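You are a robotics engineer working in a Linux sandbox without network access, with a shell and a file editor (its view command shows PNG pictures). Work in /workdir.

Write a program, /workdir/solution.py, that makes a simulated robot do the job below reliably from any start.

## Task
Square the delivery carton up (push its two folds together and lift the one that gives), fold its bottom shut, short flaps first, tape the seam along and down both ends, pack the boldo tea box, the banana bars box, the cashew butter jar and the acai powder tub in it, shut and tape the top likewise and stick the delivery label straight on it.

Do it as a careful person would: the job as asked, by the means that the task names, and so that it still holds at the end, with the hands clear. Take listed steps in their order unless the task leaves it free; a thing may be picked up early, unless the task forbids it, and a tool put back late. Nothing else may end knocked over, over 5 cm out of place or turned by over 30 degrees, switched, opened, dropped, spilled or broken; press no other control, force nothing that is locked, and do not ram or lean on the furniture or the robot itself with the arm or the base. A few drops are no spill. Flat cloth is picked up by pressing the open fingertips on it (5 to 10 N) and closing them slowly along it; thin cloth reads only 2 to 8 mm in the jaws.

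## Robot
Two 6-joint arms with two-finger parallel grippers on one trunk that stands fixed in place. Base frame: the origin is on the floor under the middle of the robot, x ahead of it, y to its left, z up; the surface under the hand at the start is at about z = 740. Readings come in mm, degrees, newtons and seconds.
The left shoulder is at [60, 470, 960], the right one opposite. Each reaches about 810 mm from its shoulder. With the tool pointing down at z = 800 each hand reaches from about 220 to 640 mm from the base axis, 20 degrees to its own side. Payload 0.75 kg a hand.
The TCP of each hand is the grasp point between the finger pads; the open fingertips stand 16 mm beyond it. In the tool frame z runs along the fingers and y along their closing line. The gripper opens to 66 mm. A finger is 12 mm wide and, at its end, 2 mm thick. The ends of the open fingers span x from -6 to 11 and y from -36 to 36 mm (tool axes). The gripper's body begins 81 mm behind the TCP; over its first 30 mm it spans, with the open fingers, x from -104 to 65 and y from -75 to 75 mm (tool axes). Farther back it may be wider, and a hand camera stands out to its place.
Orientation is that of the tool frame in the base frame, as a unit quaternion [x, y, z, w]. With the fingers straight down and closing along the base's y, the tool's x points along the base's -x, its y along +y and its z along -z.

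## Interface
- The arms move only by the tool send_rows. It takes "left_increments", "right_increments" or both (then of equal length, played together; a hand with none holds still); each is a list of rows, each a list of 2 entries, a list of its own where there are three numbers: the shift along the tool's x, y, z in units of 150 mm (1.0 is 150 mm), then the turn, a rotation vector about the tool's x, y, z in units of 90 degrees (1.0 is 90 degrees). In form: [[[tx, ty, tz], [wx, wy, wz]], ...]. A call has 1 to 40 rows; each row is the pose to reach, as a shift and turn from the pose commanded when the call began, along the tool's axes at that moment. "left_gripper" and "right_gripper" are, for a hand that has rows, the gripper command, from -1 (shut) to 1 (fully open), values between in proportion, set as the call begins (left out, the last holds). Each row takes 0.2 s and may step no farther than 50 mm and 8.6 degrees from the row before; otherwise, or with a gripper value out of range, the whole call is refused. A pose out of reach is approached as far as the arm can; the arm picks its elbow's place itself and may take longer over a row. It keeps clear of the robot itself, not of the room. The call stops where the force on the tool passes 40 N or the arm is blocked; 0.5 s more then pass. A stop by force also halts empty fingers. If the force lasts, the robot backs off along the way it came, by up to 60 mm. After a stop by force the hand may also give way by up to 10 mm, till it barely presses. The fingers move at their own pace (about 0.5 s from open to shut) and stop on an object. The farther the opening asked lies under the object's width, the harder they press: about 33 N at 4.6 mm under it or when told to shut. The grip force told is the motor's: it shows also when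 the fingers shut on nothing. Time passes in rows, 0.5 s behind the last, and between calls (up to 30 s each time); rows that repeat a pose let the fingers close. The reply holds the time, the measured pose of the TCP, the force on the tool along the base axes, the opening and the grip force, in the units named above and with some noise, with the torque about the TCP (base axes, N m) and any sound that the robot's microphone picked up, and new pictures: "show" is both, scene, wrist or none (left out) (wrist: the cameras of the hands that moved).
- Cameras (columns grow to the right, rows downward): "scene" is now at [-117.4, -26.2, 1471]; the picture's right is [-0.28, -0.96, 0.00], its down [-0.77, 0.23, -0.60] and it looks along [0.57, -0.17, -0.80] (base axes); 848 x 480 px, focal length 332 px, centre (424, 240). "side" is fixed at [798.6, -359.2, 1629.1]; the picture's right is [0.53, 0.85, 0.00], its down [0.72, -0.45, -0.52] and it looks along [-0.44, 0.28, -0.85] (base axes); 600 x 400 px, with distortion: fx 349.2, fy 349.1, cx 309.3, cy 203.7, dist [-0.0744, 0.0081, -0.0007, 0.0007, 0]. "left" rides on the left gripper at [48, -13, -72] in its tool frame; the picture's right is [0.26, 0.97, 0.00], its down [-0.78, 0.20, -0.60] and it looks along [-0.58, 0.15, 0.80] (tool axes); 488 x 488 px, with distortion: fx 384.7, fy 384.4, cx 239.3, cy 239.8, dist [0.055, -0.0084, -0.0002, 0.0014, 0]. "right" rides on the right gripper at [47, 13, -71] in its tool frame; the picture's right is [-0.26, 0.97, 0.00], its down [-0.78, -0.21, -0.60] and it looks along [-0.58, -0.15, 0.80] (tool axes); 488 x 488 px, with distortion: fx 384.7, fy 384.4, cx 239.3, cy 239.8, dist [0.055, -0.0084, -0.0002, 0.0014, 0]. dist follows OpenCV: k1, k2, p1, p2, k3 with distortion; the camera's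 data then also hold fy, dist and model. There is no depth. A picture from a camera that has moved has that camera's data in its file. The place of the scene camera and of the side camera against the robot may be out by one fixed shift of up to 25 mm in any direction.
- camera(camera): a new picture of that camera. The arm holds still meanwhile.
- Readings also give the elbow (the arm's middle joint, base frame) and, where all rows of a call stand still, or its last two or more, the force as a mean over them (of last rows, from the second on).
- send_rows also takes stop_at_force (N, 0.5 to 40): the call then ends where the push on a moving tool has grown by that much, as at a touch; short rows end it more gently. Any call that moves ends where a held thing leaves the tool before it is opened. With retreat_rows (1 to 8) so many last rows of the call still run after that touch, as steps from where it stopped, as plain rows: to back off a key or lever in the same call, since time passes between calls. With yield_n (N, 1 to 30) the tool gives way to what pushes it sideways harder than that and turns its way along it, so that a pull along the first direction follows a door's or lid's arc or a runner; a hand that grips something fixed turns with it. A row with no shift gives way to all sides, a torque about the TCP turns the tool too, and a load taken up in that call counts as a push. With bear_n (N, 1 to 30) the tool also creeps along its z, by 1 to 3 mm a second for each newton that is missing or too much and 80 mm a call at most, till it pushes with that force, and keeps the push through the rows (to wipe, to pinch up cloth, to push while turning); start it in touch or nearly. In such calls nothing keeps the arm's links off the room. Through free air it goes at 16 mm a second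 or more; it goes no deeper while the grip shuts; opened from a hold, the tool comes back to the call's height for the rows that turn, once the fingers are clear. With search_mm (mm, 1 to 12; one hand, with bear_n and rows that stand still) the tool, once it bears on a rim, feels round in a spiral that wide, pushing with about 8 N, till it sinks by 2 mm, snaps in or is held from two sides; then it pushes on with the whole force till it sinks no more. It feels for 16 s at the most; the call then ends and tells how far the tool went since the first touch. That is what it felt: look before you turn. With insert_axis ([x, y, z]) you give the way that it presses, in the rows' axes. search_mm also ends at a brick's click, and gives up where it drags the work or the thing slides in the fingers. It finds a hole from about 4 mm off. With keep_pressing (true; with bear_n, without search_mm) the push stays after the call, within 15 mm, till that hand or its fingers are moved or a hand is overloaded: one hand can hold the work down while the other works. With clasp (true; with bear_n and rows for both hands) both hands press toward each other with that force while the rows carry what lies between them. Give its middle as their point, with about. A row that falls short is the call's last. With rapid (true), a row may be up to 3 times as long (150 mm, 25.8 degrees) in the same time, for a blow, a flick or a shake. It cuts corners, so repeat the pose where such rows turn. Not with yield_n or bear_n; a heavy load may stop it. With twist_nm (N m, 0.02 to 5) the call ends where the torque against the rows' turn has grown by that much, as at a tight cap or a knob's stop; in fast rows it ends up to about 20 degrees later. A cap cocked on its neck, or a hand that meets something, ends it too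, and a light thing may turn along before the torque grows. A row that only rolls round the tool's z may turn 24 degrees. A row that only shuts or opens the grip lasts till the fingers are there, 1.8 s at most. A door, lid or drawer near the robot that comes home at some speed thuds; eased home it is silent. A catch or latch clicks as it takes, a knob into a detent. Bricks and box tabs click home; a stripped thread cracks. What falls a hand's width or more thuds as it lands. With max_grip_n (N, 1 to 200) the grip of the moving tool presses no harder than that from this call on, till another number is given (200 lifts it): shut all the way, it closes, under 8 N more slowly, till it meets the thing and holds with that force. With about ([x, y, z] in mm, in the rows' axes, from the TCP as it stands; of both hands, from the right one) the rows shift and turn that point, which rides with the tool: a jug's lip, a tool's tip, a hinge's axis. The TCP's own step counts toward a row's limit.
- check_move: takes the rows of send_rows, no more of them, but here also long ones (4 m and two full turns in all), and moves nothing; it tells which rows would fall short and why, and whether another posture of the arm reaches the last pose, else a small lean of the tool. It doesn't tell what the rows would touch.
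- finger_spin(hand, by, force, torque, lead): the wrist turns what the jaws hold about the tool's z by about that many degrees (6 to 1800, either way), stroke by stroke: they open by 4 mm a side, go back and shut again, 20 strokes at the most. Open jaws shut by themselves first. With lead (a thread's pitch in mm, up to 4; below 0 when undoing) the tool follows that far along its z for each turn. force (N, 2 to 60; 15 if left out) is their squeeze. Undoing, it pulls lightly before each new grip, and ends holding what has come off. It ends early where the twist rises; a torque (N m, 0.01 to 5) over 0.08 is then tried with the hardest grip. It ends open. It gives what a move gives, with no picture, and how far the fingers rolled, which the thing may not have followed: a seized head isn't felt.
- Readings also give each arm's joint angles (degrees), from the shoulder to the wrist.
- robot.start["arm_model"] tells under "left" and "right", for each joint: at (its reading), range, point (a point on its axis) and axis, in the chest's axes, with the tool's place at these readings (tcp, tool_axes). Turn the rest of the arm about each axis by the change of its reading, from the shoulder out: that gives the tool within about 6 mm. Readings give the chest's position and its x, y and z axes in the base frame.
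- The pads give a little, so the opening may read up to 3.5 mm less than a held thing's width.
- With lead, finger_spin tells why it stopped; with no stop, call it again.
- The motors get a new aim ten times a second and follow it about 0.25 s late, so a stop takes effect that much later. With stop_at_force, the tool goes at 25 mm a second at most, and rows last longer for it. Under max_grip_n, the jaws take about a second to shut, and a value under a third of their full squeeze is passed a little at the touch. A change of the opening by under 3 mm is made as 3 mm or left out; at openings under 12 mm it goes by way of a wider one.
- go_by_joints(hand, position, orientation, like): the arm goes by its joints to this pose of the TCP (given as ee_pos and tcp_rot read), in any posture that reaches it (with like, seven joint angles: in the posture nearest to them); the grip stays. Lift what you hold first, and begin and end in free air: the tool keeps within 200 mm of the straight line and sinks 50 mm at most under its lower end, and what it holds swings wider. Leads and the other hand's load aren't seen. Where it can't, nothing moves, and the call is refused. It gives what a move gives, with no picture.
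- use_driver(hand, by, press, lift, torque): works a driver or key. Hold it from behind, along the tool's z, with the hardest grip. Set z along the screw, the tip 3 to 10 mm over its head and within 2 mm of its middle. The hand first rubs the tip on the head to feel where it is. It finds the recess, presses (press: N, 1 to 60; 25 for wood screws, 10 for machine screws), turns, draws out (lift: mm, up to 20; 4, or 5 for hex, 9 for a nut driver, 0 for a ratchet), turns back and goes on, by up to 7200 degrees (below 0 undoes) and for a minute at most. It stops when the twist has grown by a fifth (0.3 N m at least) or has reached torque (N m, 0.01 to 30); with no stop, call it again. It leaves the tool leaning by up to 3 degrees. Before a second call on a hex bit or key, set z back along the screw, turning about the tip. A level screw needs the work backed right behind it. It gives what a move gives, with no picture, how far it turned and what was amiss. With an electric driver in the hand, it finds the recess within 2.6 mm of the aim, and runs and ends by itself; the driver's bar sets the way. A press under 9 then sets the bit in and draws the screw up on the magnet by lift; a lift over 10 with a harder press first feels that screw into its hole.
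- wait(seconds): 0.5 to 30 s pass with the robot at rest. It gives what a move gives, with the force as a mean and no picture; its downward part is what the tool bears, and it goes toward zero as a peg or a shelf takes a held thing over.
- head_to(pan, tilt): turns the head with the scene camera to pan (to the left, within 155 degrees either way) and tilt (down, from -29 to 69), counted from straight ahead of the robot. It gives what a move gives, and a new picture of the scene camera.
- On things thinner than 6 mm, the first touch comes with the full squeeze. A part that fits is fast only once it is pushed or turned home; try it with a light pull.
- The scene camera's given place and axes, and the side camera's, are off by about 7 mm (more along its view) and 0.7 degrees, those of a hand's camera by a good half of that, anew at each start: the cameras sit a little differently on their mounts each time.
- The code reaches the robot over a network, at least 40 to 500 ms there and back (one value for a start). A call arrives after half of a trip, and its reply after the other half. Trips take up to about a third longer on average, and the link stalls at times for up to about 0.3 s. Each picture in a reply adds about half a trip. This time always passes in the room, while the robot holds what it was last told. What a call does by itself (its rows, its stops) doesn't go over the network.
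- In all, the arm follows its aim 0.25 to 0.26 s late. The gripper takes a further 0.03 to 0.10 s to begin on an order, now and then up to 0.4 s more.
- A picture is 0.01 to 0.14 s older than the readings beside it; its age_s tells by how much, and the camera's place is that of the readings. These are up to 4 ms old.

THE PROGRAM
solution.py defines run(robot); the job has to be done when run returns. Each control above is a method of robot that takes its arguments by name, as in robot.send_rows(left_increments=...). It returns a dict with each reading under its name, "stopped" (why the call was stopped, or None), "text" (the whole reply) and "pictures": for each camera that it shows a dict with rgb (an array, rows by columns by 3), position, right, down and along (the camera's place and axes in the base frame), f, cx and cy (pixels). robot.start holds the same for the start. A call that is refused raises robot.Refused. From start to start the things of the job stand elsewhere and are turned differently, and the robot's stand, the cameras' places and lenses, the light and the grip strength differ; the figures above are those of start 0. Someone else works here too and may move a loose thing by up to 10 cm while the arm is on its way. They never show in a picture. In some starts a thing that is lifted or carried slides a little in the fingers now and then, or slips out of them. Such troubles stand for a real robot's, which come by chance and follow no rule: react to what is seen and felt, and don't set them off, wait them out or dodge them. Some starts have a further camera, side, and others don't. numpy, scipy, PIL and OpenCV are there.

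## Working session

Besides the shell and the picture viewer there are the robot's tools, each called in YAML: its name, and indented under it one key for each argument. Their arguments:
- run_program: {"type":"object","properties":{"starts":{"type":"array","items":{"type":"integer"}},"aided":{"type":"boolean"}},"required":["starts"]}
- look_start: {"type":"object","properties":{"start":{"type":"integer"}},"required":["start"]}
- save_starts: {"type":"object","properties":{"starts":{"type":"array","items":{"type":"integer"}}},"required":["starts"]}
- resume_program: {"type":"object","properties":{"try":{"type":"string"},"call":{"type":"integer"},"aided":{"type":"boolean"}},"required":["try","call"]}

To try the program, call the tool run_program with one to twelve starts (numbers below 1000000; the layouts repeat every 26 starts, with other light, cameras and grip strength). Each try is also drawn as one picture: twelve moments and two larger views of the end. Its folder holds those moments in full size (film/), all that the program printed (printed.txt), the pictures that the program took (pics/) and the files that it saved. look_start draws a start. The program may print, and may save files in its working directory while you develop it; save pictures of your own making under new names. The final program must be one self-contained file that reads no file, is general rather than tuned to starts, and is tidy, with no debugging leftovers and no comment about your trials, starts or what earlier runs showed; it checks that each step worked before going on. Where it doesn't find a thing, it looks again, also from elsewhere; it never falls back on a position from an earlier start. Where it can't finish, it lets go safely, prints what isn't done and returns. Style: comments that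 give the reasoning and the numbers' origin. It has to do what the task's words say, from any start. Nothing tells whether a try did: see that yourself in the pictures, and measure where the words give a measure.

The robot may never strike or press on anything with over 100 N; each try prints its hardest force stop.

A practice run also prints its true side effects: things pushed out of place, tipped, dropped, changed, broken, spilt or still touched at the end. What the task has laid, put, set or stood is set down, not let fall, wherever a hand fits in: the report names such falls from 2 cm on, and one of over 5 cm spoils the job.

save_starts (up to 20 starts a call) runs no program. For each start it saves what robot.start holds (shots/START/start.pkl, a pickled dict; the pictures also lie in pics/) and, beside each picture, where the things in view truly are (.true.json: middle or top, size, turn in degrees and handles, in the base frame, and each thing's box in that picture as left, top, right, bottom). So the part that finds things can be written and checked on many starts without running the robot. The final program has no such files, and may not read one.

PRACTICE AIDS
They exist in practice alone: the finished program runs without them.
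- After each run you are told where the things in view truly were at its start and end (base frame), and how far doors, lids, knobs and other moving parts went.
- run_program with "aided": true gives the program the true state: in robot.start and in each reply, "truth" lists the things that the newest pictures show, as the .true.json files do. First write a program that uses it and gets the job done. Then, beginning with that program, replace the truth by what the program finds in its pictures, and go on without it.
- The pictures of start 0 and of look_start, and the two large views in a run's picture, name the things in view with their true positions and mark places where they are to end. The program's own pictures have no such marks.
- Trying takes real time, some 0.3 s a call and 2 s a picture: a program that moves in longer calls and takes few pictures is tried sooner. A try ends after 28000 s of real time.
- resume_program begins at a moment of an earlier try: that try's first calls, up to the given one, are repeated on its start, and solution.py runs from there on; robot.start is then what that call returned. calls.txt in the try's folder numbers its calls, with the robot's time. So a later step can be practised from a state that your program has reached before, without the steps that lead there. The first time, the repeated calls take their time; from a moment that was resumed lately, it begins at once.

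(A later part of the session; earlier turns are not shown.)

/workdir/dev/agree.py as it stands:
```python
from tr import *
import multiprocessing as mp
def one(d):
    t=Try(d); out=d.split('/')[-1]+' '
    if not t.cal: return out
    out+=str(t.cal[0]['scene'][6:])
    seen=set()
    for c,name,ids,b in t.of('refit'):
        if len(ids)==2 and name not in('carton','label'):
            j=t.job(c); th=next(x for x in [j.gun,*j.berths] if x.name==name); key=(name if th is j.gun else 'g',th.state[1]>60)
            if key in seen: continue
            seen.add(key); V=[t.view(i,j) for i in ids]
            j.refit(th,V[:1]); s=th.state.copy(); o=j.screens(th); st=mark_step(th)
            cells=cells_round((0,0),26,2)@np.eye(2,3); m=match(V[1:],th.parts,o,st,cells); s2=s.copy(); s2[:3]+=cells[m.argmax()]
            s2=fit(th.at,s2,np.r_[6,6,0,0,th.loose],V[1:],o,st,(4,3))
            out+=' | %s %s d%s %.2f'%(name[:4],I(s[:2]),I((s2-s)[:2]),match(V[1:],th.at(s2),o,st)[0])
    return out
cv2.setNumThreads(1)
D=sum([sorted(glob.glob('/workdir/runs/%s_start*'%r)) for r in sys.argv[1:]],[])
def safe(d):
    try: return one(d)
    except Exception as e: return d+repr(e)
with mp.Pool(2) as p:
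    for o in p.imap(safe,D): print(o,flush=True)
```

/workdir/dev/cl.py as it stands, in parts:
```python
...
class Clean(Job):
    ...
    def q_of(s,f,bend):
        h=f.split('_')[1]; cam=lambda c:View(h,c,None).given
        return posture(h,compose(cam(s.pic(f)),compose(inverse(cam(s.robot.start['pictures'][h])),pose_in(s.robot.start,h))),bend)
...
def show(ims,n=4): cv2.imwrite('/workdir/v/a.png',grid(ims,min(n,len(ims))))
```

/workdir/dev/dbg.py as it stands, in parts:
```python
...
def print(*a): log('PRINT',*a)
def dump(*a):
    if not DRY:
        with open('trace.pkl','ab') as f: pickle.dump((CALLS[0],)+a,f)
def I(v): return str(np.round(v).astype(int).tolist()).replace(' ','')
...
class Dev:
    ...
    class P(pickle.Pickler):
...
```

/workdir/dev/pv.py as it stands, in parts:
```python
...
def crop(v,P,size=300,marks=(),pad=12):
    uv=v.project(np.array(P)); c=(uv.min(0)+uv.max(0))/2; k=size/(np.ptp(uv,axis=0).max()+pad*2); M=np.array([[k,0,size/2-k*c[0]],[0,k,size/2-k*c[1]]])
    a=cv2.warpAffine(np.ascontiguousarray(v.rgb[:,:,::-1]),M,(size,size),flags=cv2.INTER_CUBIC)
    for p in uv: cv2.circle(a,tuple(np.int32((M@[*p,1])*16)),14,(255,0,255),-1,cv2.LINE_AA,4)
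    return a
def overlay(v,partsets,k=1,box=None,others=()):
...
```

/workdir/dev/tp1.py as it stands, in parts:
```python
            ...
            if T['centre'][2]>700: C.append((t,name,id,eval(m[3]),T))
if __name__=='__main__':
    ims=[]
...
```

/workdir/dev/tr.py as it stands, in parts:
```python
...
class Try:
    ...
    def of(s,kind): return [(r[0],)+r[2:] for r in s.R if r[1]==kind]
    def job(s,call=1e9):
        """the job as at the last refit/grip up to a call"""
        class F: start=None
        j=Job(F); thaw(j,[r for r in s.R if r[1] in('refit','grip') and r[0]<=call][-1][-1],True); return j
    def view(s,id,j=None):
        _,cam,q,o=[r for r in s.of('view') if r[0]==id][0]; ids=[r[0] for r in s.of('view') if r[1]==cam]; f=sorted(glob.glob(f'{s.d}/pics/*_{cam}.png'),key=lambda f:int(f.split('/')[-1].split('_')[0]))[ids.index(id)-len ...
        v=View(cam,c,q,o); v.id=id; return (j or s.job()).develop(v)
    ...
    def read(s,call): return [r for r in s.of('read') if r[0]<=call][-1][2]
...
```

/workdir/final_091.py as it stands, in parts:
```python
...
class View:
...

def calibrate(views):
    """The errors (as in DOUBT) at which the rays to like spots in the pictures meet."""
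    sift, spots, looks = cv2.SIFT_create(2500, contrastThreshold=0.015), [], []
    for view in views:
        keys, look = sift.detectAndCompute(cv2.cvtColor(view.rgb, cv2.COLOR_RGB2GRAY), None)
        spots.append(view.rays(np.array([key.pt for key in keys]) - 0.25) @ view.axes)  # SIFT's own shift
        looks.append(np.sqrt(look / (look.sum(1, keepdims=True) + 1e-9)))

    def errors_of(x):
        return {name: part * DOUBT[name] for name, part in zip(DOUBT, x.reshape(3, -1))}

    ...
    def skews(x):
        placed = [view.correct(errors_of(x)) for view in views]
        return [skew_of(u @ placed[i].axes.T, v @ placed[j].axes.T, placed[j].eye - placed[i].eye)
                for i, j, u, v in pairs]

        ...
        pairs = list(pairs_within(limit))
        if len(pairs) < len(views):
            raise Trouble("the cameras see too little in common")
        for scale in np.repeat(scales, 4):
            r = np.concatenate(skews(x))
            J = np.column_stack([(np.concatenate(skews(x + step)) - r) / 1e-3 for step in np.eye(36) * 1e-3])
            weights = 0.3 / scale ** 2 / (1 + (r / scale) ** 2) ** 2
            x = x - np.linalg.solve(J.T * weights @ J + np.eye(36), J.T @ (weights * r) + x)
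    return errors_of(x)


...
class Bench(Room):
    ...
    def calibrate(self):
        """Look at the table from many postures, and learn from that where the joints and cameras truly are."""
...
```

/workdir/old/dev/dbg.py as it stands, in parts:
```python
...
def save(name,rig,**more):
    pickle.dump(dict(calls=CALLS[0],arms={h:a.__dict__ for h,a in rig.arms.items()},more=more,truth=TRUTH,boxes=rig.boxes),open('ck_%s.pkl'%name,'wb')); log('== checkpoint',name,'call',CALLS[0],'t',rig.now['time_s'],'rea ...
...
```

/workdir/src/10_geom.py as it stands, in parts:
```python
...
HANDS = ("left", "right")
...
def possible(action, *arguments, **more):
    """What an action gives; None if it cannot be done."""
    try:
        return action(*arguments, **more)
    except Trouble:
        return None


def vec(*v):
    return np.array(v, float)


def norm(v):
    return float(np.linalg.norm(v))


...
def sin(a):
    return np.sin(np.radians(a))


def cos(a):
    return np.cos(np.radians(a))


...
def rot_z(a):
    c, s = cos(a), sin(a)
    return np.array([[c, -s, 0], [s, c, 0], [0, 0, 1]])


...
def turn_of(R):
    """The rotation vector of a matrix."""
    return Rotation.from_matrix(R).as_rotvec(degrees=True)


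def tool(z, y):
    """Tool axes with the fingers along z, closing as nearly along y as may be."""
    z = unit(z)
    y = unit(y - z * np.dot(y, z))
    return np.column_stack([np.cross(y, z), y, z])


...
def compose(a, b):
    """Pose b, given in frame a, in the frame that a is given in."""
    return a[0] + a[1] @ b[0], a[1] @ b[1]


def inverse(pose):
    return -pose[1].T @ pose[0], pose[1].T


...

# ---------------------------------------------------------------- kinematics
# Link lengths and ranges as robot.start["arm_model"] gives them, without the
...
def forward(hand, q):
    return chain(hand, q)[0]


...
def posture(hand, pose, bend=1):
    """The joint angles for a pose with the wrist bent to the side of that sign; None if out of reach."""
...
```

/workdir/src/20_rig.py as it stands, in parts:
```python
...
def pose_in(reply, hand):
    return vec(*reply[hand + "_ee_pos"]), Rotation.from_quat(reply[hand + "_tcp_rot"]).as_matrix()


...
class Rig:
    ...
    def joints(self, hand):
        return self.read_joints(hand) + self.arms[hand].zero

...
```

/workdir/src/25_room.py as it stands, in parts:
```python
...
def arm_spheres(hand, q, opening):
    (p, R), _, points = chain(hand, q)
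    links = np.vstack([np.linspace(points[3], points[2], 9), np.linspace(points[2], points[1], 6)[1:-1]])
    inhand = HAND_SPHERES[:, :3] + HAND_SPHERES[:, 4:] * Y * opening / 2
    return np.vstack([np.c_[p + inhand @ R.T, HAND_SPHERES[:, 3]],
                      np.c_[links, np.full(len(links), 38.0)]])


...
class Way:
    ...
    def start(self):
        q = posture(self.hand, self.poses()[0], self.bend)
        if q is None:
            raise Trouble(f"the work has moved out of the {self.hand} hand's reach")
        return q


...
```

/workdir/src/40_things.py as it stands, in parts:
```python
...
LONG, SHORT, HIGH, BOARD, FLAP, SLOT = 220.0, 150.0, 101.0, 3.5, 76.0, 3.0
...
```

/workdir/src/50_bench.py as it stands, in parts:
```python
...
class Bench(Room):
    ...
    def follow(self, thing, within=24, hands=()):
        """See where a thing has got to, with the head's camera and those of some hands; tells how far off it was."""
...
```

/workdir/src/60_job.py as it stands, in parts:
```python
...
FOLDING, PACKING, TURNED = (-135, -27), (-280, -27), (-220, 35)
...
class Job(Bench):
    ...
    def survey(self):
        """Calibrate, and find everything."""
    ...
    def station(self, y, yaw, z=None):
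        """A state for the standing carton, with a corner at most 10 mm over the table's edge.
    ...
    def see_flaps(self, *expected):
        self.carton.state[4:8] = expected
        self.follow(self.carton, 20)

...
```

```bash
cd /workdir/dev && mkdir -p /tmp/cal && cat > cal1.py <<'E'
"""cache tour features and pairs"""
from tr import *
import multiprocessing as mp
src=open('../final_091.py').read().split('def calibrate(views)')[1].split('# ------')[0]
exec('def calibrate(views)'+src.replace("    return errors_of(x)\n","    return errors_of(x),pairs,spots,looks,skews(x)\n"))
def tourv(t):
    j=t.job(); ids=[r[0] for r in t.of('view')][:21]; V=[t.view(i,j) for i in ids]; return V[-1:]+V[:-1]
def one(n):
    t=Try(n); V=tourv(t); E,pairs,spots,looks,sk=calibrate(V)
    pickle.dump((E,pairs,spots,looks),open('/tmp/cal/%s.pkl'%n,'wb'))
    out=n
    for kind in(('left','left'),('right','right'),('left','right'),('scene','left'),('scene','right')):
        r=np.abs(np.concatenate([s for s,(i,j,_,_) in zip(sk,pairs) if (V[i].name,V[j].name)==kind])); out+=' %s%s %4d %.3f'%(kind[0][0],kind[1][0],len(r),np.median(r))
    return out+' %s %s'%(E['left'][:6],E['right'][:6])
if __name__=='__main__':
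  cv2.setNumThreads(1)
  with mp.Pool(2) as p:
    for o in p.imap(one,sys.argv[1:]): print(o,flush=True)
E
time OMP_NUM_THREADS=1 OPENBLAS_NUM_THREADS=1 python3 cal1.py 092_start78 092_start84 087_start32 090_start43 090_start49 090_start44 087_start36 088_start62 087_start26 087_start30 087_start39 090_start28 090_start51 088_start59; sed -n 95,200p ../src/10_geom.py
```

```text
092_start78 ll 3479 0.128 rr 3647 0.098 lr 6578 0.114 sl  369 0.069 sr  505 0.055 [ 0.2  0.   0.6 -1.9  0.4 -1.6] [-0.1  0.3 -0.3  1.4  0.1 -0.1]
092_start84 ll 2823 0.062 rr 3344 0.043 lr 4764 0.059 sl  517 0.054 sr  568 0.036 [-0.8 -0.1  0.1  0.2 -0.2  0.5] [-1.3 -0.2 -0.3  5.  -1.6 -2.9]
087_start32 ll 3866 0.054 rr 3279 0.041 lr 7435 0.056 sl  385 0.047 sr  384 0.038 [-0.9 -0.2  0.1  0.1 -0.2 -0.3] [-1.3 -0.4 -0.3  5.  -1.6 -3.9]
090_start43 ll 3821 0.098 rr 3103 0.097 lr 7388 0.099 sl  313 0.054 sr  281 0.055 [-0.2  0.  -0.1 -2.9  2.7  3.4] [ 1.6  0.  -0.6 -1.2 -1.  -0.7]
090_start49 ll 2931 0.084 rr 2674 0.072 lr 3166 0.081 sl  214 0.058 sr  264 0.040 [ 0.5  0.4  0.2 -1.2 -0.8  0.7] [-1.5  0.5  0.   3.8  0.7  1.7]
090_start44 ll 2711 0.077 rr 3247 0.062 lr 5673 0.072 sl  238 0.045 sr  256 0.045 [ 1.5  0.2 -0.1 -3.3 -2.6 -0.3] [-0.9  0.1 -0.2  1.4 -0.1 -0.5]
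087_start36 ll 3173 0.085 rr 3143 0.110 lr 5273 0.105 sl  219 0.065 sr  380 0.046 [-0.5  0.5  0.2  0.7  0.3 -0.3] [ 1.1  0.8 -0.2 -2.7 -0.1  0.9]
088_start62 ll 2498 0.063 rr 3509 0.034 lr 3822 0.063 sl  417 0.069 sr  557 0.042 [-0.3  0.4 -0.   0.7  0.3 -0.6] [ 0.8  0.3  0.2 -2.6 -0.   1. ]
087_start26 ll 2536 0.063 rr 2424 0.028 lr 4151 0.057 sl  310 0.087 sr  400 0.053 [ 0.4  0.   0.5 -1.9  0.4 -1.4] [-0.2  0.3 -0.1  1.6  0.1 -0.8]
087_start30 ll 3269 0.069 rr 2611 0.036 lr 3751 0.068 sl  327 0.083 sr  416 0.065 [ 0.6  0.   0.2 -1.  -1.5  0.9] [-0.8 -0.   0.5  1.7 -0.6 -1.6]
087_start39 ll 3158 0.042 rr 2299 0.031 lr 3804 0.046 sl  346 0.064 sr  379 0.048 [ 0.3  0.1  0.2 -1.8  0.4  0.1] [ 0.9  0.3 -0.3 -1.4 -0.3 -4.9]
090_start28 ll 2016 0.078 rr 3420 0.039 lr 4442 0.067 sl  277 0.046 sr  489 0.033 [-1.9  0.2  0.1  4.   2.5  0.4] [-0.3  0.5 -0.1  1.7  1.  -0.7]
090_start51 ll 2310 0.118 rr 3833 0.061 lr 4497 0.088 sl  377 0.072 sr  549 0.041 [-0.4  0.6  0.   0.7 -1.   0.2] [ 0.4  0.8 -0.4 -0.8 -0.9 -2.8]
088_start59 ll 3278 0.046 rr 2430 0.035 lr 3243 0.068 sl  212 0.055 sr  292 0.061 [-0.7 -0.1 -0.1  0.9  1.7 -1.4] [ 1.9 -0.1 -0.2 -4.1 -0.2 -1.7]
    """The rotation vector of a matrix."""
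    return Rotation.from_matrix(R).as_rotvec(degrees=True)


def tool(z, y):
    """Tool axes with the fingers along z, closing as nearly along y as may be."""
    z = unit(z)
    y = unit(y - z * np.dot(y, z))
    return np.column_stack([np.cross(y, z), y, z])


def leaning(toward, lean, roll=0):
    """Tool axes with the fingers leant from straight down toward a level direction.

    Without roll they close in the plane of the lean.
    """
    return tool(toward * sin(lean) - Z * cos(lean), toward * cos(lean) + Z * sin(lean)) @ rot_z(roll)


def tip_at(p, R):
    """The pose that has the middle between the fingertips at p."""
    return p - R[:, 2] * TIP, R


def shifted(pose, by):
    return pose[0] + by, pose[1]


def compose(a, b):
    """Pose b, given in frame a, in the frame that a is given in."""
    return a[0] + a[1] @ b[0], a[1] @ b[1]


def inverse(pose):
    return -pose[1].T @ pose[0], pose[1].T


def between(a, b, t):
    return a[0] + (b[0] - a[0]) * t, a[1] @ turn(turn_of(a[1].T @ b[1]) * t)


# A thing's shape is a list of parts: boxes, or cylinders round their z. The colour is that of the +z face.
Part = namedtuple("Part", "middle axes half colour round tag", defaults=(None, False, None))


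def block(middle, size, colour=None, axes=np.eye(3), tag=None):
    return Part(vec(*middle), axes, vec(*size) / 2, colour, False, tag)


def drum(middle, radius, height, colour=None):
    return Part(vec(*middle), np.eye(3), vec(radius, radius, height / 2), colour, True)


def placed(parts, pose):
    return [Part(*compose(pose, part), *part[2:]) for part in parts]


def stacked(parts):
    """The parts' middles, axes and half sizes, each as one array."""
    return [np.array([part[k] for part in parts]) for k in range(3)]


def gaps_to(points, parts):
    """Each point's distance from the nearest part; below 0 inside."""
    middle, axes, half = stacked(parts)
    local = (points - middle[:, None]) @ axes
    drums = [part.round for part in parts]
    local[drums, :, 0], local[drums, :, 1] = np.hypot(local[drums, :, 0], local[drums, :, 1]), 0
    out = np.abs(local) - half[:, None]
    return (np.linalg.norm(np.maximum(out, 0), axis=2) + np.minimum(out.max(2), 0)).min(0)


def filling(parts):
    """Spheres that fill the parts, each as x, y, z and radius."""
    spheres = []
    for part in parts:
        radius = min(12, *part.half)
        room = part.half - radius
        grid = np.array(list(itertools.product(*(np.linspace(-r, r, 1 + int(np.ceil(r / 18))) for r in room))))
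        if part.round:
            grid[:, :2] /= np.maximum(1, np.hypot(grid[:, :1], grid[:, 1:2]) / (room[0] + 1e-9))
        spheres.append(np.c_[part.middle + grid @ part.axes.T, np.full(len(grid), radius)])
    return np.vstack(spheres)


def gap_between(spheres, parts):
    return (gaps_to(spheres[:, :3], parts) - spheres[:, 3]).min()


# ---------------------------------------------------------------- kinematics
# Link lengths and ranges as robot.start["arm_model"] gives them, without the
# fixed third joint. The left arm counts three of its joints the other way.
SHOULDER = {"left": vec(60, 470, 960), "right": vec(60, -470, 960)}
SENSE = {"left": vec(-1, 1, 1, -1, 1, -1), "right": np.ones(6)}
ELBOW, FOREARM, HAND = vec(60, 0, 300), 300.0, 199.7
LOWEST = vec(-175, -104, 2, -175, -105, -175) + 3
HIGHEST = vec(175, 70, 178, 175, 126, 175) - 3
BENT = 8.0       # rows fall short where the wrist is straighter than this
STRETCH = 583.0  # shoulder to wrist at most; nearer the straight arm's 606, friction reads as 40 N
TIP = 16.0       # the fingertips' stand beyond the TCP


def chain(hand, q):
    """The TCP's pose, and each joint's axis with a point on it."""
    q = q * SENSE[hand]
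    waist = rot_z(q[0])
real	2m11.886s
user	4m5.695s
sys	0m3.501s
```

```bash
cd /workdir/dev && cat > cal2.py <<'E'
from cal1 import *
def load(n):
    t=Try(n); V=tourv(t); E,pairs,spots,looks=pickle.load(open('/tmp/cal/%s.pkl'%n,'rb'))
    reads=t.of('read')
    for v in V[1:]:
        rs=[r for r in reads if r[0]<=v.id]; v.last=rs[-1][2][v.name]['q']-rs[-2][2][v.name]['q']
    return t,V,E,pairs
if __name__=='__main__':
  for n in sys.argv[1:]:
    t,V,E,pairs=load(n)
    ages=[json.load(open(f))['age_s'] for f in sorted(glob.glob(t.d+'/pics/*_left.json'))[1:9]]
    C=[l.split() for l in open(t.d+'/calls.txt')]; dt=np.median([float(b[1])-float(a[1]) for a,b in zip(C[:50],C[1:]) if b[-1]=='camera'])
    s=n+' age %.2f trip %.2f'%(np.mean(ages),dt)
    for h in HANDS:
        M=[compose(inverse(forward(h,v.joints[h])),v.given) for v in V if v.name==h]; P=np.array([m[0] for m in M]); W=np.array([turn_of(M[0][1].T@m[1]) for m in M])
        s+=' %s sd %s mm %s cdeg'%(h,P.std(0),I(100*W.std(0)))
    print(s)
E
python3 cal2.py 092_start78 092_start84 087_start32 090_start43 090_start49 090_start44 087_start36 088_start62 087_start26 087_start30 087_start39 090_start28 090_start51 088_start59
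```

```text
092_start78 age 0.12 trip 0.10 left sd [0.4 0.4 0.2] mm [8,8,10] cdeg right sd [0.5 0.4 0.3] mm [10,7,12] cdeg
092_start84 age 0.03 trip 0.30 left sd [0.5 0.6 0.5] mm [15,15,8] cdeg right sd [0.5 0.4 0.4] mm [17,9,15] cdeg
087_start32 age 0.03 trip 0.00 left sd [0.4 0.4 0.2] mm [8,11,8] cdeg right sd [0.3 0.2 0.3] mm [9,12,9] cdeg
090_start43 age 0.12 trip 0.10 left sd [0.5 0.4 0.4] mm [10,9,13] cdeg right sd [0.6 0.4 0.4] mm [13,14,10] cdeg
090_start49 age 0.12 trip 0.15 left sd [0.6 0.4 0.5] mm [14,15,15] cdeg right sd [0.5 0.4 0.4] mm [16,13,17] cdeg
090_start44 age 0.11 trip 0.20 left sd [0.6 0.5 0.3] mm [13,12,8] cdeg right sd [0.6 0.4 0.4] mm [15,9,11] cdeg
087_start36 age 0.08 trip 0.05 left sd [0.4 0.2 0.1] mm [5,10,8] cdeg right sd [0.3 0.3 0.3] mm [9,5,7] cdeg
088_start62 age 0.03 trip 0.15 left sd [0.6 0.5 0.3] mm [9,14,11] cdeg right sd [0.5 0.4 0.3] mm [8,10,19] cdeg
087_start26 age 0.03 trip 0.50 left sd [0.5 0.5 0.3] mm [9,11,20] cdeg right sd [0.6 0.4 0.5] mm [10,14,12] cdeg
087_start30 age 0.09 trip 0.20 left sd [0.5 0.5 0.3] mm [8,14,15] cdeg right sd [0.5 0.3 0.4] mm [12,10,15] cdeg
087_start39 age 0.03 trip 0.10 left sd [0.3 0.4 0.3] mm [7,6,11] cdeg right sd [0.3 0.3 0.3] mm [9,6,13] cdeg
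090_start28 age 0.04 trip 0.10 left sd [0.4 0.3 0.2] mm [10,10,14] cdeg right sd [0.5 0.3 0.3] mm [7,8,8] cdeg
090_start51 age 0.09 trip 0.00 left sd [0.4 0.3 0.3] mm [12,12,7] cdeg right sd [0.5 0.4 0.3] mm [8,11,8] cdeg
088_start59 age 0.13 trip 0.30 left sd [0.4 0.3 0.3] mm [12,13,12] cdeg right sd [0.8 0.5 0.4] mm [14,10,12] cdeg
```

```bash
cd /workdir
awk 'NR>=128 && NR<=260{printf "%s:%s%s ",$1,$2,substr($4,1,1)}' runs/091_start84/calls.txt; echo; ls runs/091_start84/pics | grep png | sed 's/.png//' | awk 'NR>45' | tr '\n' ' '; python3 - <<'E'
from PIL import Image,ImageDraw
import glob
F=[f for f in sorted(glob.glob('runs/091_start84/pics/*_scene.png'))][-44:]
W=Image.new('RGB',(9*176,5*200))
for k,f in enumerate(F):
    a=Image.open(f).crop((350,110,526,310)); ImageDraw.Draw(a).text((2,2),f.split('/')[-1][:3],fill='red'); W.paste(a,(k%9*176,k//9*200))
W.save('v/a.png')
E
```

```text
128:309.7s 129:312.5s 130:323.3w 131:326.5s 132:328.3s 133:329.5s 134:329.8c 135:336.8s 136:337.1c 137:344.9s 138:346.7s 139:349.3s 140:353.9s 141:355.5s 142:357.1s 143:358.3s 144:358.6c 145:363.6s 146:365.0g 147:370.2s 148:374.3s 149:374.6c 150:375.0c 151:375.4c 152:377.3s 153:378.7s 154:379.6s 155:380.6s 156:382.8s 157:384.4s 158:386.2s 159:388.2s 160:388.5c 161:390.6s 162:393.0s 163:395.0s 164:397.0s 165:397.3c 166:401.3s 167:402.9s 168:404.9s 169:407.1w 170:409.2s 171:411.3s 172:413.4s 173:418.4s 174:418.7c 175:432.9s 176:433.9s 177:434.9s 178:435.2c 179:435.6c 180:436.0c 181:439.3w 182:444.7s 183:445.0c 184:458.6s 185:458.9c 186:461.2s 187:463.0s 188:464.6s 189:466.2s 190:467.6s 191:470.0s 192:470.3c 193:476.5s 194:477.5s 195:478.5s 196:478.8c 197:479.2c 198:479.6c 199:481.5s 200:482.5s 201:483.6s 202:485.0s 203:486.0s 204:487.0s 205:489.1s 206:490.7s 207:492.5s 208:494.5s 209:494.8c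 210:496.7s 211:499.1s 212:501.1s 213:502.6s 214:504.2s 215:504.5c 216:508.1s 217:509.7s 218:511.5s 219:513.8w 220:516.2s 221:518.1s 222:520.2s 223:525.4s 224:525.6c 225:538.9s 226:539.2c 227:542.1w 228:543.2g 229:545.9s 230:546.1c 231:556.1s 232:556.4c 233:558.6s 234:560.4s 235:562.8s 236:564.3s 237:565.7s 238:568.2s 239:568.5c 240:574.8s 241:575.8s 242:576.8s 243:577.0c 244:577.5c 245:577.9c 246:579.7s 247:580.6s 248:581.6s 249:583.1s 250:584.2s 251:585.2s 252:587.4s 253:589.0s 254:591.6s 255:592.9s 256:594.9s 257:595.4c 258:597.3s 259:598.3s 260:599.4s 
175_left 176_right 185_scene 190_scene 200_scene 204_scene 205_left 206_right 209_scene 211_scene 218_scene 222_scene 223_left 224_right 235_scene 241_scene 250_scene 252_scene 256_scene 258_scene 265_scene 269_scene 270_left 271_right 283_scene 290_scene 299_scene 301_scene 308_scene 312_scene 313_left 314_right 323_scene 330_scene 340_scene 342_left 345_left 348_scene 351_scene 353_left 356_left 
```

View /workdir/v/a.png

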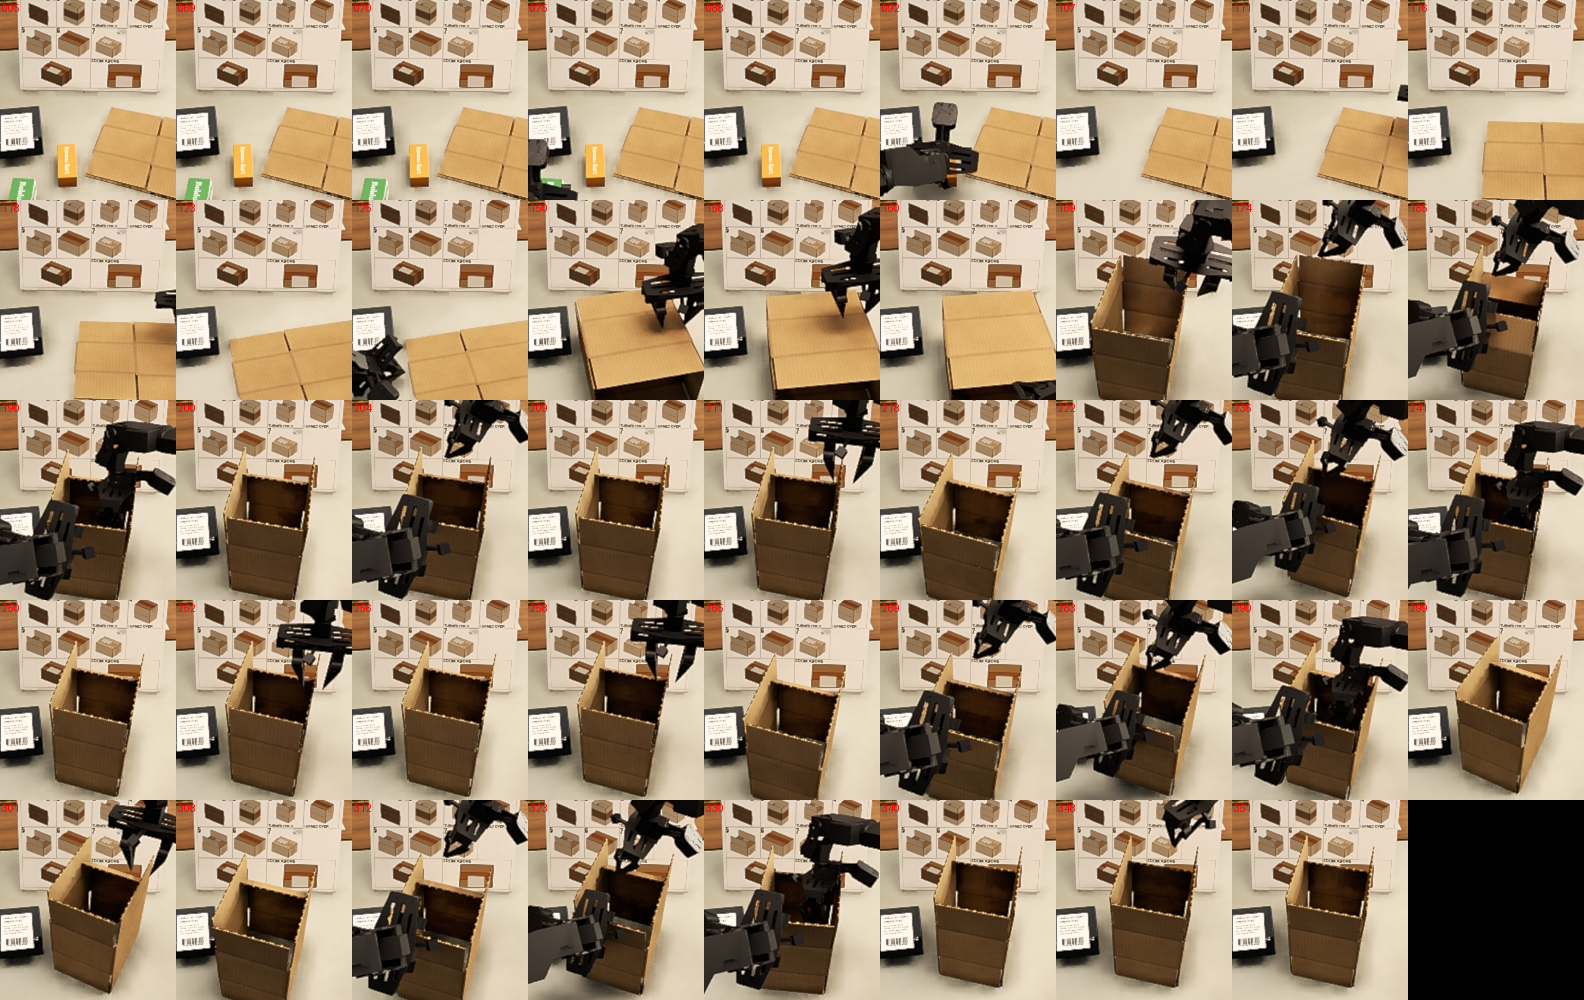

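```bash
cd /workdir && sed -n '/^def steer_ways/,/^GUN_GRASP/p' src/45_ways.py; sed -n 1,45p src/40_things.py; cd dev && cat > x.py <<'E'
from cl import *
j=Clean('091',84); j.survey(); print(j.errors,j.top); c=j.carton
c.shape, c.yaws, c.loose, c.guesses = standing_carton, (-100, 80), (5, 5, 5, 5, 0), ()
j.things=[t for t in j.things if not isinstance(t,Good)]
c.state=np.r_[j.station(*FOLDING,j.top+FLAP+HIGH),np.zeros(5)]; print(c.state)
j.look=lambda *a:V
V=[j.v('169_scene')]; j.follow(c,32); print(c.state); ims=[overlay(V[0],[c.parts],3,488)]
ql=[j.q_of('175_left',b) for b in(1,-1)]; qr=[j.q_of('176_right',b) for b in(1,-1)]; print(ql,qr)
Q=dict(left=[q for q in ql if q is not None][0],right=[q for q in qr if q is not None][0])
V=[j.v(f,**Q) for f in('174_scene','175_left','176_right')]; j.follow(c,110); print(c.state); ims+=[overlay(v,[c.parts]) for v in V[1:]]
V=[j.v('185_scene',**Q)]; j.see_flaps(54,0,94,0); print(c.state); ims+=[overlay(V[0],[c.parts],3,488)]
V=[j.v('190_scene',**Q)]; print(possible(j.see_flaps,90,0,90,0),c.state); ims+=[overlay(V[0],[c.parts],3,488)]
V=[j.v('200_scene')]; j.see_flaps(54,0,0,0); print(c.state); ims+=[overlay(V[0],[c.parts],3,488)]
show(ims,3)
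E
python3 x.py; sed -n '/== 3/,/== 4/p' ../runs/092_start84/log.txt | head -22 | cut -c1-150
```

```text
def steer_ways(path, side, angle, depth):
    """A pinch, so deep, on a long flap that stands at some angle slides the carton along a path of poses."""
    for lean, along, roll in options((0, 15, 28, -15, 40), (0, -25, -55), (90, -90)):
        def at(pose, out=0, up=0):
            tip = on_flap(side, along, angle, FLAP - depth + out, -BOARD / 2) + up * Z
            return compose(pose, tip_at(tip, rot_x(angle) @ leaning(X, lean, roll)))
        yield dict(over=leg(at(path[0], depth + 20, angle / 4)),
                   pinch=leg(at(path[0], depth + 5), at(path[0]), pace=20),
                   slide=leg(*(at(pose, 0, 3) for pose in path[1:]), pace=12),
                   away=leg(at(path[-1], depth), at(path[-1], depth + 20, angle / 4), pace=30))


def fold_legs(at, side, last):
    """A pad's edge folds a flap; at(angle, radius) gives the poses.

    It creeps toward the crease, so that its friction presses the carton on the table instead of shoving it.
    """
    inward, stiff = -rot_z(90 * side) @ X, 1.5 if side in (LEFT, RIGHT) else 1
    return dict(near=leg(at(0, 66, 8), pace=15),
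                tip=leg(at(0, 66), at(15, 62), at(30, 57), pace=8, push=stiff * (6 * inward - 4 * Z)),
                lean=leg(at(48, 53), at(65, 51), push=stiff * (3.5 * inward - 7 * Z)),
                flat=leg(at(80, 50), at(last, 50), push=stiff * (2 * inward - 8 * Z)))


PUSH_LINE = 18.0  # both short flaps are pushed on this line left of the seam, so that the carton does not turn


def fold_near_ways():
    """Open by 36, the lower finger folds the near flap; the upper one passes over its edge."""
    for yaw, lean, flip in options((4, 10, 18), (48, 54, 42), (0, 180)):
        R = leaning(rot_z(-yaw) @ X, lean)

        def at(*where):
            return tip_at(on_flap(NEAR, PUSH_LINE, *where) + 18 * R[:, 1], R @ rot_z(flip))
        yield dict(over=leg(at(0, 66, 25)), **fold_legs(at, NEAR, 96),
                   away=leg(*(shifted(at(96, 50), by) for by in ((-10, 0, 20), (-75, 0, 50))), pace=25))


def fold_far_ways():
    """Open by 44 and astride the far flap, the outer finger draws it in."""
    for tilt, lean in options((14, 20, 8), (5, 10, 16)):
        def at(angle, *where):
            R = rot_x(tilt + 16 * cos(angle)) @ leaning(X, lean)
            return tip_at(on_flap(FAR, PUSH_LINE, angle, *where) - 22 * R[:, 1], R)
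        yield dict(over=leg(at(0, 100, 18)), **fold_legs(at, FAR, 104), away=leg(at(75, 52), at(50, 52, 45), pace=20))


def hold_shorts_ways():
    """Wide open, one hand keeps both short flaps down, though they end 68 mm apart.

    It leans: the lower finger presses the far flap down, slips off its edge into the gap and
    holds it with its back, while the upper fingertip comes to stand on the near flap.
    """
    for across, tilt in options((-40, -35, -44), (0, -3, 4)):
        def at(along, up, lean=20):
            R = rot_x(tilt) @ leaning(-X, lean)
            return tip_at(vec(along, across, up) + WIDE / 2 * R[:, 1], R @ rot_z(180))
        yield dict(over=leg(at(60, 62, 8)), press=leg(at(62, 34, 12), at(52, 12, 17), at(42, -2), push=-4 * Z),
                   hold=leg(at(31, -3), at(10, -27), pace=8, push=-12 * Z),
                   away=leg(at(20, 5), at(35, 70, 10), pace=25))


def break_left_ways():
    """A fresh crease takes 0.4 N m. A push that hard would shove the carton; a pinch on the flap just turns it."""
    for dip, slant, flip in itertools.product((0, 5), (68, 62, 74, 80), (180, 0)):
        def at(angle, back=0):
            R = rot_y(dip) @ rot_x(angle) @ leaning(X, slant, 90 + flip)
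            return tip_at(on_flap(LEFT, -82, angle, 56, -BOARD / 2) - back * R[:, 2], R)
        yield dict(over=leg(at(0, 50)), pinch=leg(at(0), pace=15),
                   turn=leg(*map(at, (15, 30, 45, 60, 74)), push=-8 * Z),
                   back=leg(at(55), at(36)), away=leg(at(36, 50), pace=20))


def fold_left_ways():
    """Wide open, the upper finger folds the left flap; the lower one ends beside the wall and backs it."""
    for slant, along, flip in options((42, 48, 35), (-45, -60), (0, 180)):
        R = rot_x(-25) @ leaning(X, slant, 90)

        def at(*where):
            return tip_at(on_flap(LEFT, along, *where) - np.sign(R[2, 1]) * WIDE / 2 * R[:, 1], R @ rot_z(flip))
        yield dict(over=leg(at(30, 62, 25)), down=leg(at(30, 62, 3), at(45, 61, 3), at(60, 59, 3), push=(0, -3, -7)),
                   near=leg(at(75, 56, 3), at(90, 54, 3), push=(0, -1, -24)),
                   tip=leg(push=(0, -8, -24)), lean=leg(push=(0, -4, -24)), flat=leg(push=-20 * Z),
                   away=leg(at(70, 54, 5), at(45, 54, 30), pace=20))


def fold_right_ways():
    """Open by 36, the lower finger folds the right flap."""
    for lean, yaw, flip in options((42, 48, 35), (0, -10, 10), (0, 180)):
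        R = leaning(rot_z(yaw) @ Y, lean)

        def at(*where):
            return tip_at(on_flap(RIGHT, -25, *where) + 18 * R[:, 1], R @ rot_z(flip))
        yield dict(over=leg(at(0, 66, 28)), **fold_legs(at, RIGHT, 90),
                   away=leg(at(70, 50, 3), at(40, 50, 35), pace=20))


def on_top(along, across, up, yaw, lean):
    return tip_at(vec(along, across, BOARD / 2 + 4 + up), leaning(rot_z(-yaw) @ X, lean, 90))


def hold_shut_ways():
    """Wide open, a fingertip on each long flap: pressed so hard, the table's friction bears the gun's push too."""
    for yaw, lean, along in options((15, 25, 5, 33), (52, 58, 45), (-25, -40)):
        yield dict(over=leg(on_top(along, 0, 75, yaw, lean)), near=leg(on_top(along, 0, 58, yaw, lean)),
                   press=leg(on_top(along, 0, 0, yaw, lean), push=-32 * Z),
                   away=leg(on_top(along, 0, 45, yaw, lean), pace=25))


def hold_down_ways():
    """Wide open, near the top's middle and out of the gun's way; an edge would buckle."""
    for across, along, yaw, lean in options((15, 28), (-10, 5, -25), (50, 40, 60, 70), (45, 52, 58, 64)):
        yield dict(over=leg(on_top(along, across, 30, yaw, lean)),
                   press=leg(on_top(along, across, 0, yaw, lean), push=-28 * Z),
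                   away=leg(on_top(along, across, 30, yaw, lean), pace=20))


GUN_GRASP = np.zeros(3), np.diag([1.0, -1, -1])  # this way round the wrist's roll is in mid-range while taping
# ---------------------------------------------------------------- the things
# All measures are taken from pictures. The carton's creases lie on the inner
# faces, and the short flaps hinge one board lower so that the long ones close over them.
LONG, SHORT, HIGH, BOARD, FLAP, SLOT = 220.0, 150.0, 101.0, 3.5, 76.0, 3.0
END, SIDE = LONG / 2 + BOARD, SHORT / 2 + BOARD  # from the middle to the walls' outer faces
FAR, LEFT, NEAR, RIGHT = SIDES = range(4)        # with the seam leading away from the robot
FLAT = 2.0                                       # the walls' angle as it is delivered


def carton_parts(flaps, other, corner):
    """Four walls, one end's four flaps (tagged by side) and the other end's, each folded in by its angle.

    Axes: along the seam, across it, and out of the first end, from the carton's middle.
    """
    walls, ends = [], ([], [])
    slant = rot_z(corner) @ X * SHORT / 2
    for side, at, yaw in zip(SIDES, (X * LONG / 2, slant, -X * LONG / 2, -slant), (corner - 90, 90, corner + 90, -90)):
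        wide, high = (LONG, HIGH) if side in (LEFT, RIGHT) else (SHORT, HIGH - 2 * BOARD)
        wall = rot_z(yaw)
        walls.append(block(at + wall @ X * BOARD / 2, (high, wide, BOARD), "card", wall @ rot_y(90)))
        for parts, end, angle, tag in zip(ends, (wall, wall @ rot_x(180)), (flaps[side], other), (side, None)):
            flap = end @ rot_y(-angle)
            parts.append(block(at + end @ Z * high / 2 + flap @ vec(BOARD, 0, FLAP) / 2,
                               (FLAP, wide - 2 * SLOT, BOARD), "card", flap @ rot_y(90), tag))
    return walls + ends[0] + ends[1]


def lying_middle(corner):
    return Z * BOARD + vec(cos(corner), 0, sin(corner)) * SHORT / 2, rot_x(90)


def lying_carton(corner):
    """From the middle of the wall that it lies on; x to that wall's right end, y away from the bottom flaps."""
    return placed(carton_parts((0, 0, 0, 0), 0, corner), lying_middle(corner))


def standing_carton(far, left, near, right, below):
    """From the middle between the upper long flaps' creases; x along the seam."""
    return placed(carton_parts((far, left, near, right), below, 90), (-Z * HIGH / 2, np.eye(3)))


# The tape gun's axes: from the handle toward the nose, toward the blade's side,
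# and up the roll's axis. The origin is where the hand grips, on the handle next
# to the roll, so that the weight has little lever.
ROLL, ROLLER, BLADE, GUN_MIDDLE = vec(80.5, 27, 1), vec(185.5, -31.5, 1), vec(176, -1, 1), vec(65, 18, 0)
{'left': array([-0.8, -0.2,  0.2,  0.2, -0.2,  0.1, -0.2,  2.4,  3.6, -0.1,  0.1,  0.1]), 'scene': array([ 0. ,  0. ,  0. ,  0. ,  0. ,  0. , -8.6, -2.9, 13.9,  0.4, -0.1, -0.2]), 'right': array([-1.3, -0.2, -0.3,  5. , -1.6, -3.6,  2.9,  1.5,  5.1,  0.1,  0.2, -0.2])} 741.5694116485095
[ 430.  -135.   918.6  -27.     0.     0.     0.     0.     0. ]
[ 432.  -131.9  918.6  -22.7    0.8    1.    -1.2   -2.     0. ]
[array([ 75.2,  24.3,  79.3, -43.7,  46.3, 154. ]), array([ 75.2,  24.3,  79.3, 136.3, -46.3, -26. ])] [array([ 29. ,  24.2,  68.5,  11.4,  63.5, 140.8]), array([  29. ,   24.2,   68.5, -168.6,  -63.5,  -39.2])]
[ 432.1 -132.3  918.6  -23.1    0.8    0.3   -1.8   -2.5    0. ]
[ 427.7 -145.3  918.6  -23.6   52.     0.6   92.7   -0.7    0. ]
None [ 427.4 -145.6  918.6  -22.9   91.2   -3.5   82.4   -0.2    0. ]
[ 447.2 -154.4  918.6  -20.1   50.7   -2.     0.9    1.7    0. ]
== 3 shut the bottom #191 t388 real 741
    chose L ['near', 'tip'] [6] gap 13 [74,24,80,-44,45,154]
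    chose R ['near', 'tip'] [0] gap 2 [28,24,68,16,62,138]
    see carton [196, 197, 198] 0.40 [431,-131,919,-23,1,0,-2,1,0] d[-1,-2,0,0,-1,0,0,1,0]
  #199 t407 over L m[-1,0,-1] F[1,-2,2] o36 R m[-1,1,1] F[10,13,3] o44 
  #202 t410 near L m[-1,1,0] F[-9,9,-2] o36 R m[0,0,1] F[9,13,2] o44 
  #206 t415 tip L m[-3,-3,-2] F[-12,8,1] o36 R m[0,-1,5] F[9,8,4] o45 C[458,-67,866] y155 t90 W88 B:26,27,1,-1 T:1,0,?,? 
  #208 t417 lean L m[0,-2,1] F[-8,7,5] o35 R m[-4,0,-4] F[-3,-9,1] o45 C[458,-66,866] y155 t90 W88 B:68,64,1,-1 T:1,?,1,? 
  #210 t419 flat L m[-1,0,-5] F[0,-2,7] o36 R m[-3,-1,-4] F[-3,-9,2] o44 C[457,-65,866] y154 t90 W89 B:105,101,1,-1 T:1,?,1,? 
  #212 t421 away R m[0,-1,1] F[0,0,-4] o44 C[457,-65,866] y154 t90 W89 B:54,102,1,-1 T:?,0,1,? 
    see carton [213] 0.56 [428,-131,919,-24,53,0,96,0,0] d[-3,0,0,-1,-1,0,2,0,0]
    chose R ['press', 'hold'] [1] gap 11 [35,30,59,5,98,150]
  #216 t427 press R m[5,-2,-2] F[2,0,4] o66 C[457,-65,866] y154 t90 W89 B:92,102,1,-1 
  #218 t429 hold R m[-1,-1,-5] F[7,13,0] o66 C[457,-65,866] y154 t90 W89 B:93,102,1,-1 
  #220 t431 away L m[-1,0,3] F[9,-10,-1] o36 C[456,-63,866] y154 t90 W90 B:92,95,1,-1 
    see carton [221] 0.59 [427,-130,919,-24,90,0,92,0,0] d[-1,1,0,0,0,0,2,0,0]
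    chose L ['pinch', 'turn'] [0] gap 39 [76,18,103,-88,47,112]
  #224 t438 pinch L m[1,1,-1] F[-7,7,2] o30 C[456,-63,866] y154 t90 W90 B:92,94,1,-1 
  #227 t443 turn L m[3,4,-3] F[-8,12,6] o2 C[457,-66,866] y155 t90 W88 B:91,94,74,-1 
  #229 t445 back L m[2,3,-2] F[11,-13,-1] o2 C[456,-65,866] y155 t90 W89 B:91,94,36,-1 
  #232 t449 away L m[-1,0,1] F[8,-11,-4] o30 C[456,-65,866] y155 t90 W89 B:91,94,36,-1 
    see carton [233] 0.65 [427,-130,919,-24,89,35,92,0,0] d[0,-1,0,0,-1,0,2,0,0]
```

View /workdir/v/a.png

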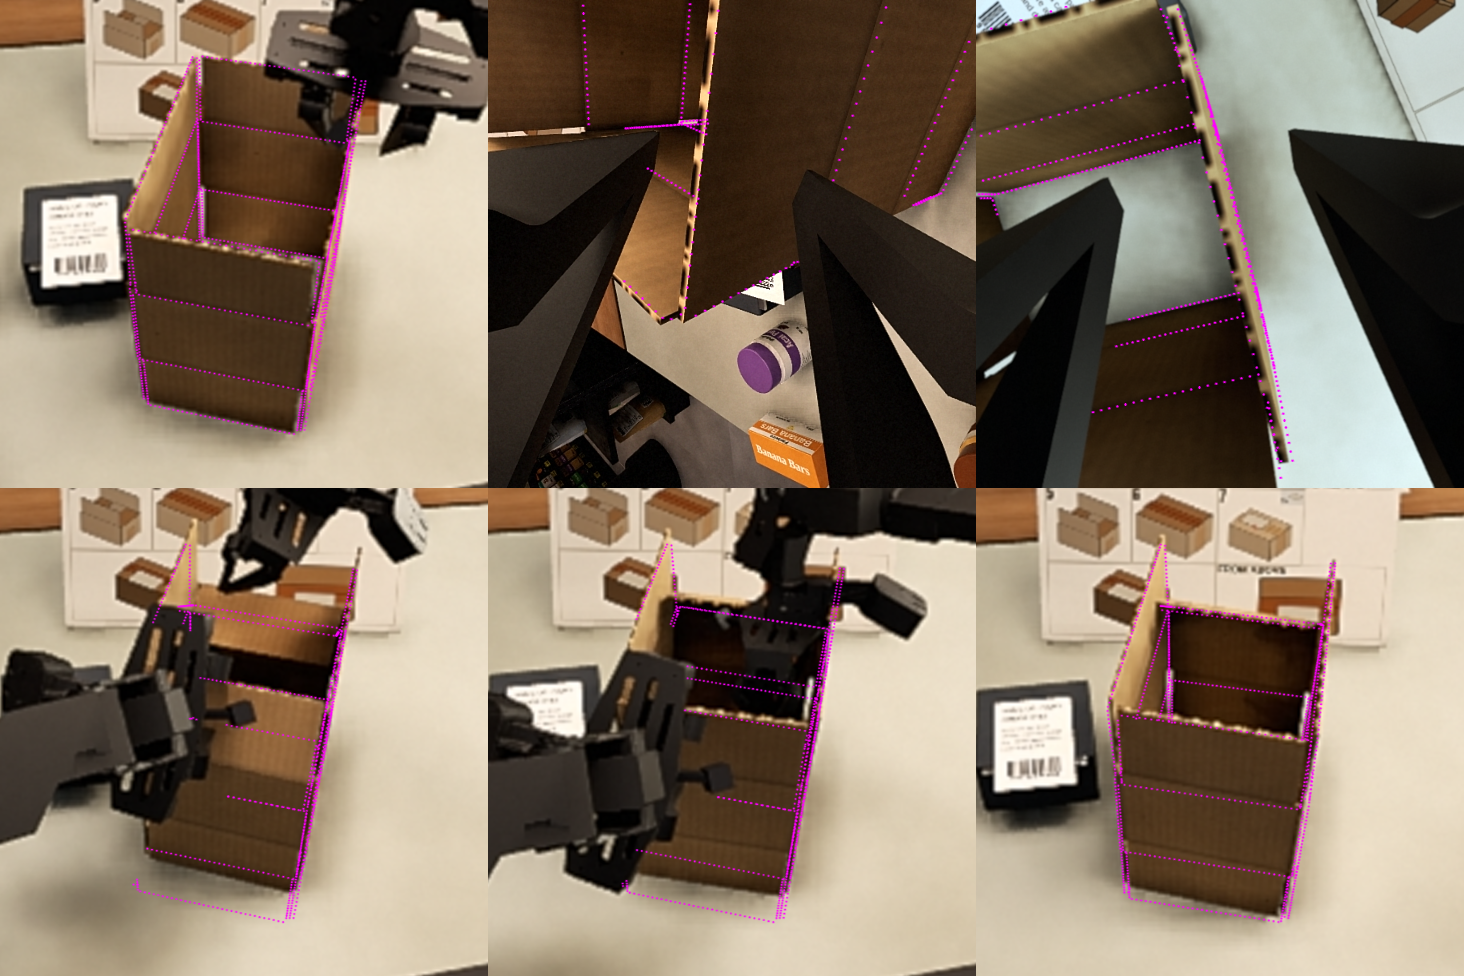

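```bash
cd /workdir
cd dev && cat > x.py <<'E'
from cl import *
j=Clean('091',84)
print([json.load(open(f))['right'][0] for f in sorted(glob.glob(j.d+'*_scene.json'))[1:12]])
for hand in HANDS:
    s=1 if hand=='left' else -1
    picture=j.robot.start["pictures"][hand]; p,R=pose_in(j.robot.start,hand)
    mount=inverse(compose(inverse((p,R)),(vec(*picture["position"]),tool(picture["along"],R[:,1]))))
    for az,dn in((32,30),(-5,28),(-45,36)):
        best=[]
        d=rot_z(az)@vec(cos(dn),0,-sin(dn))
        for x,y,z,roll in itertools.product((180,240,300),(0,80,160,240),(1200,1280,1350),range(0,360,20)):
            eye=vec(x,s*y,z); pose=compose((eye,tool(d,Y+0.01*X)@rot_z(roll)),mount); q=posture(hand,pose,1)
            if q is None or q[2]<62 or abs(q[4])<25 or max(abs(q[3]),abs(q[5]))>150: continue
            S=arm_spheres(hand,q,66)
            if S[np.abs(S[:,1])<250,0].min(initial=999)<90: continue
            best.append((norm(eye-(-108,-17,1480))+0.2*abs(q[3])+0.2*abs(q[5]),I(q),I(eye)))
        print(hand,az,sorted(best)[:2])
E
python3 x.py
```

```text
[-0.1748, -0.1749, -0.1749, -0.1749, -0.1748, -0.1749, -0.1748, -0.1749, -0.1749, -0.1748, -0.1749]
left 32 [(np.float64(393.9639648692738), '[79,-10,63,-43,102,116]', '[180,160,1350]'), (np.float64(397.8518186890222), '[82,-2,70,-42,93,128]', '[180,80,1280]')]
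left -5 [(np.float64(351.9190465797181), '[80,4,62,-42,56,136]', '[180,0,1350]'), (np.float64(356.6464559816528), '[73,-7,67,-25,66,106]', '[180,80,1350]')]
left -45 [(np.float64(340.5704329347769), '[70,1,72,13,29,108]', '[180,0,1350]'), (np.float64(351.8140670468358), '[60,-8,77,30,49,76]', '[180,80,1350]')]
right 32 [(np.float64(340.97706640781826), '[64,-9,75,11,48,83]', '[180,-80,1350]'), (np.float64(341.699120205725), '[72,1,71,-9,32,117]', '[180,0,1350]')]
right -5 [(np.float64(351.26715147985993), '[77,-4,63,-33,75,112]', '[180,-80,1350]'), (np.float64(359.69805213645947), '[81,-10,76,-48,64,140]', '[180,-80,1350]')]
right -45 [(np.float64(404.93392979751854), '[71,-6,67,-25,113,106]', '[180,-160,1280]'), (np.float64(410.7289061131592), '[77,-12,77,-34,103,126]', '[180,-160,1280]')]
```

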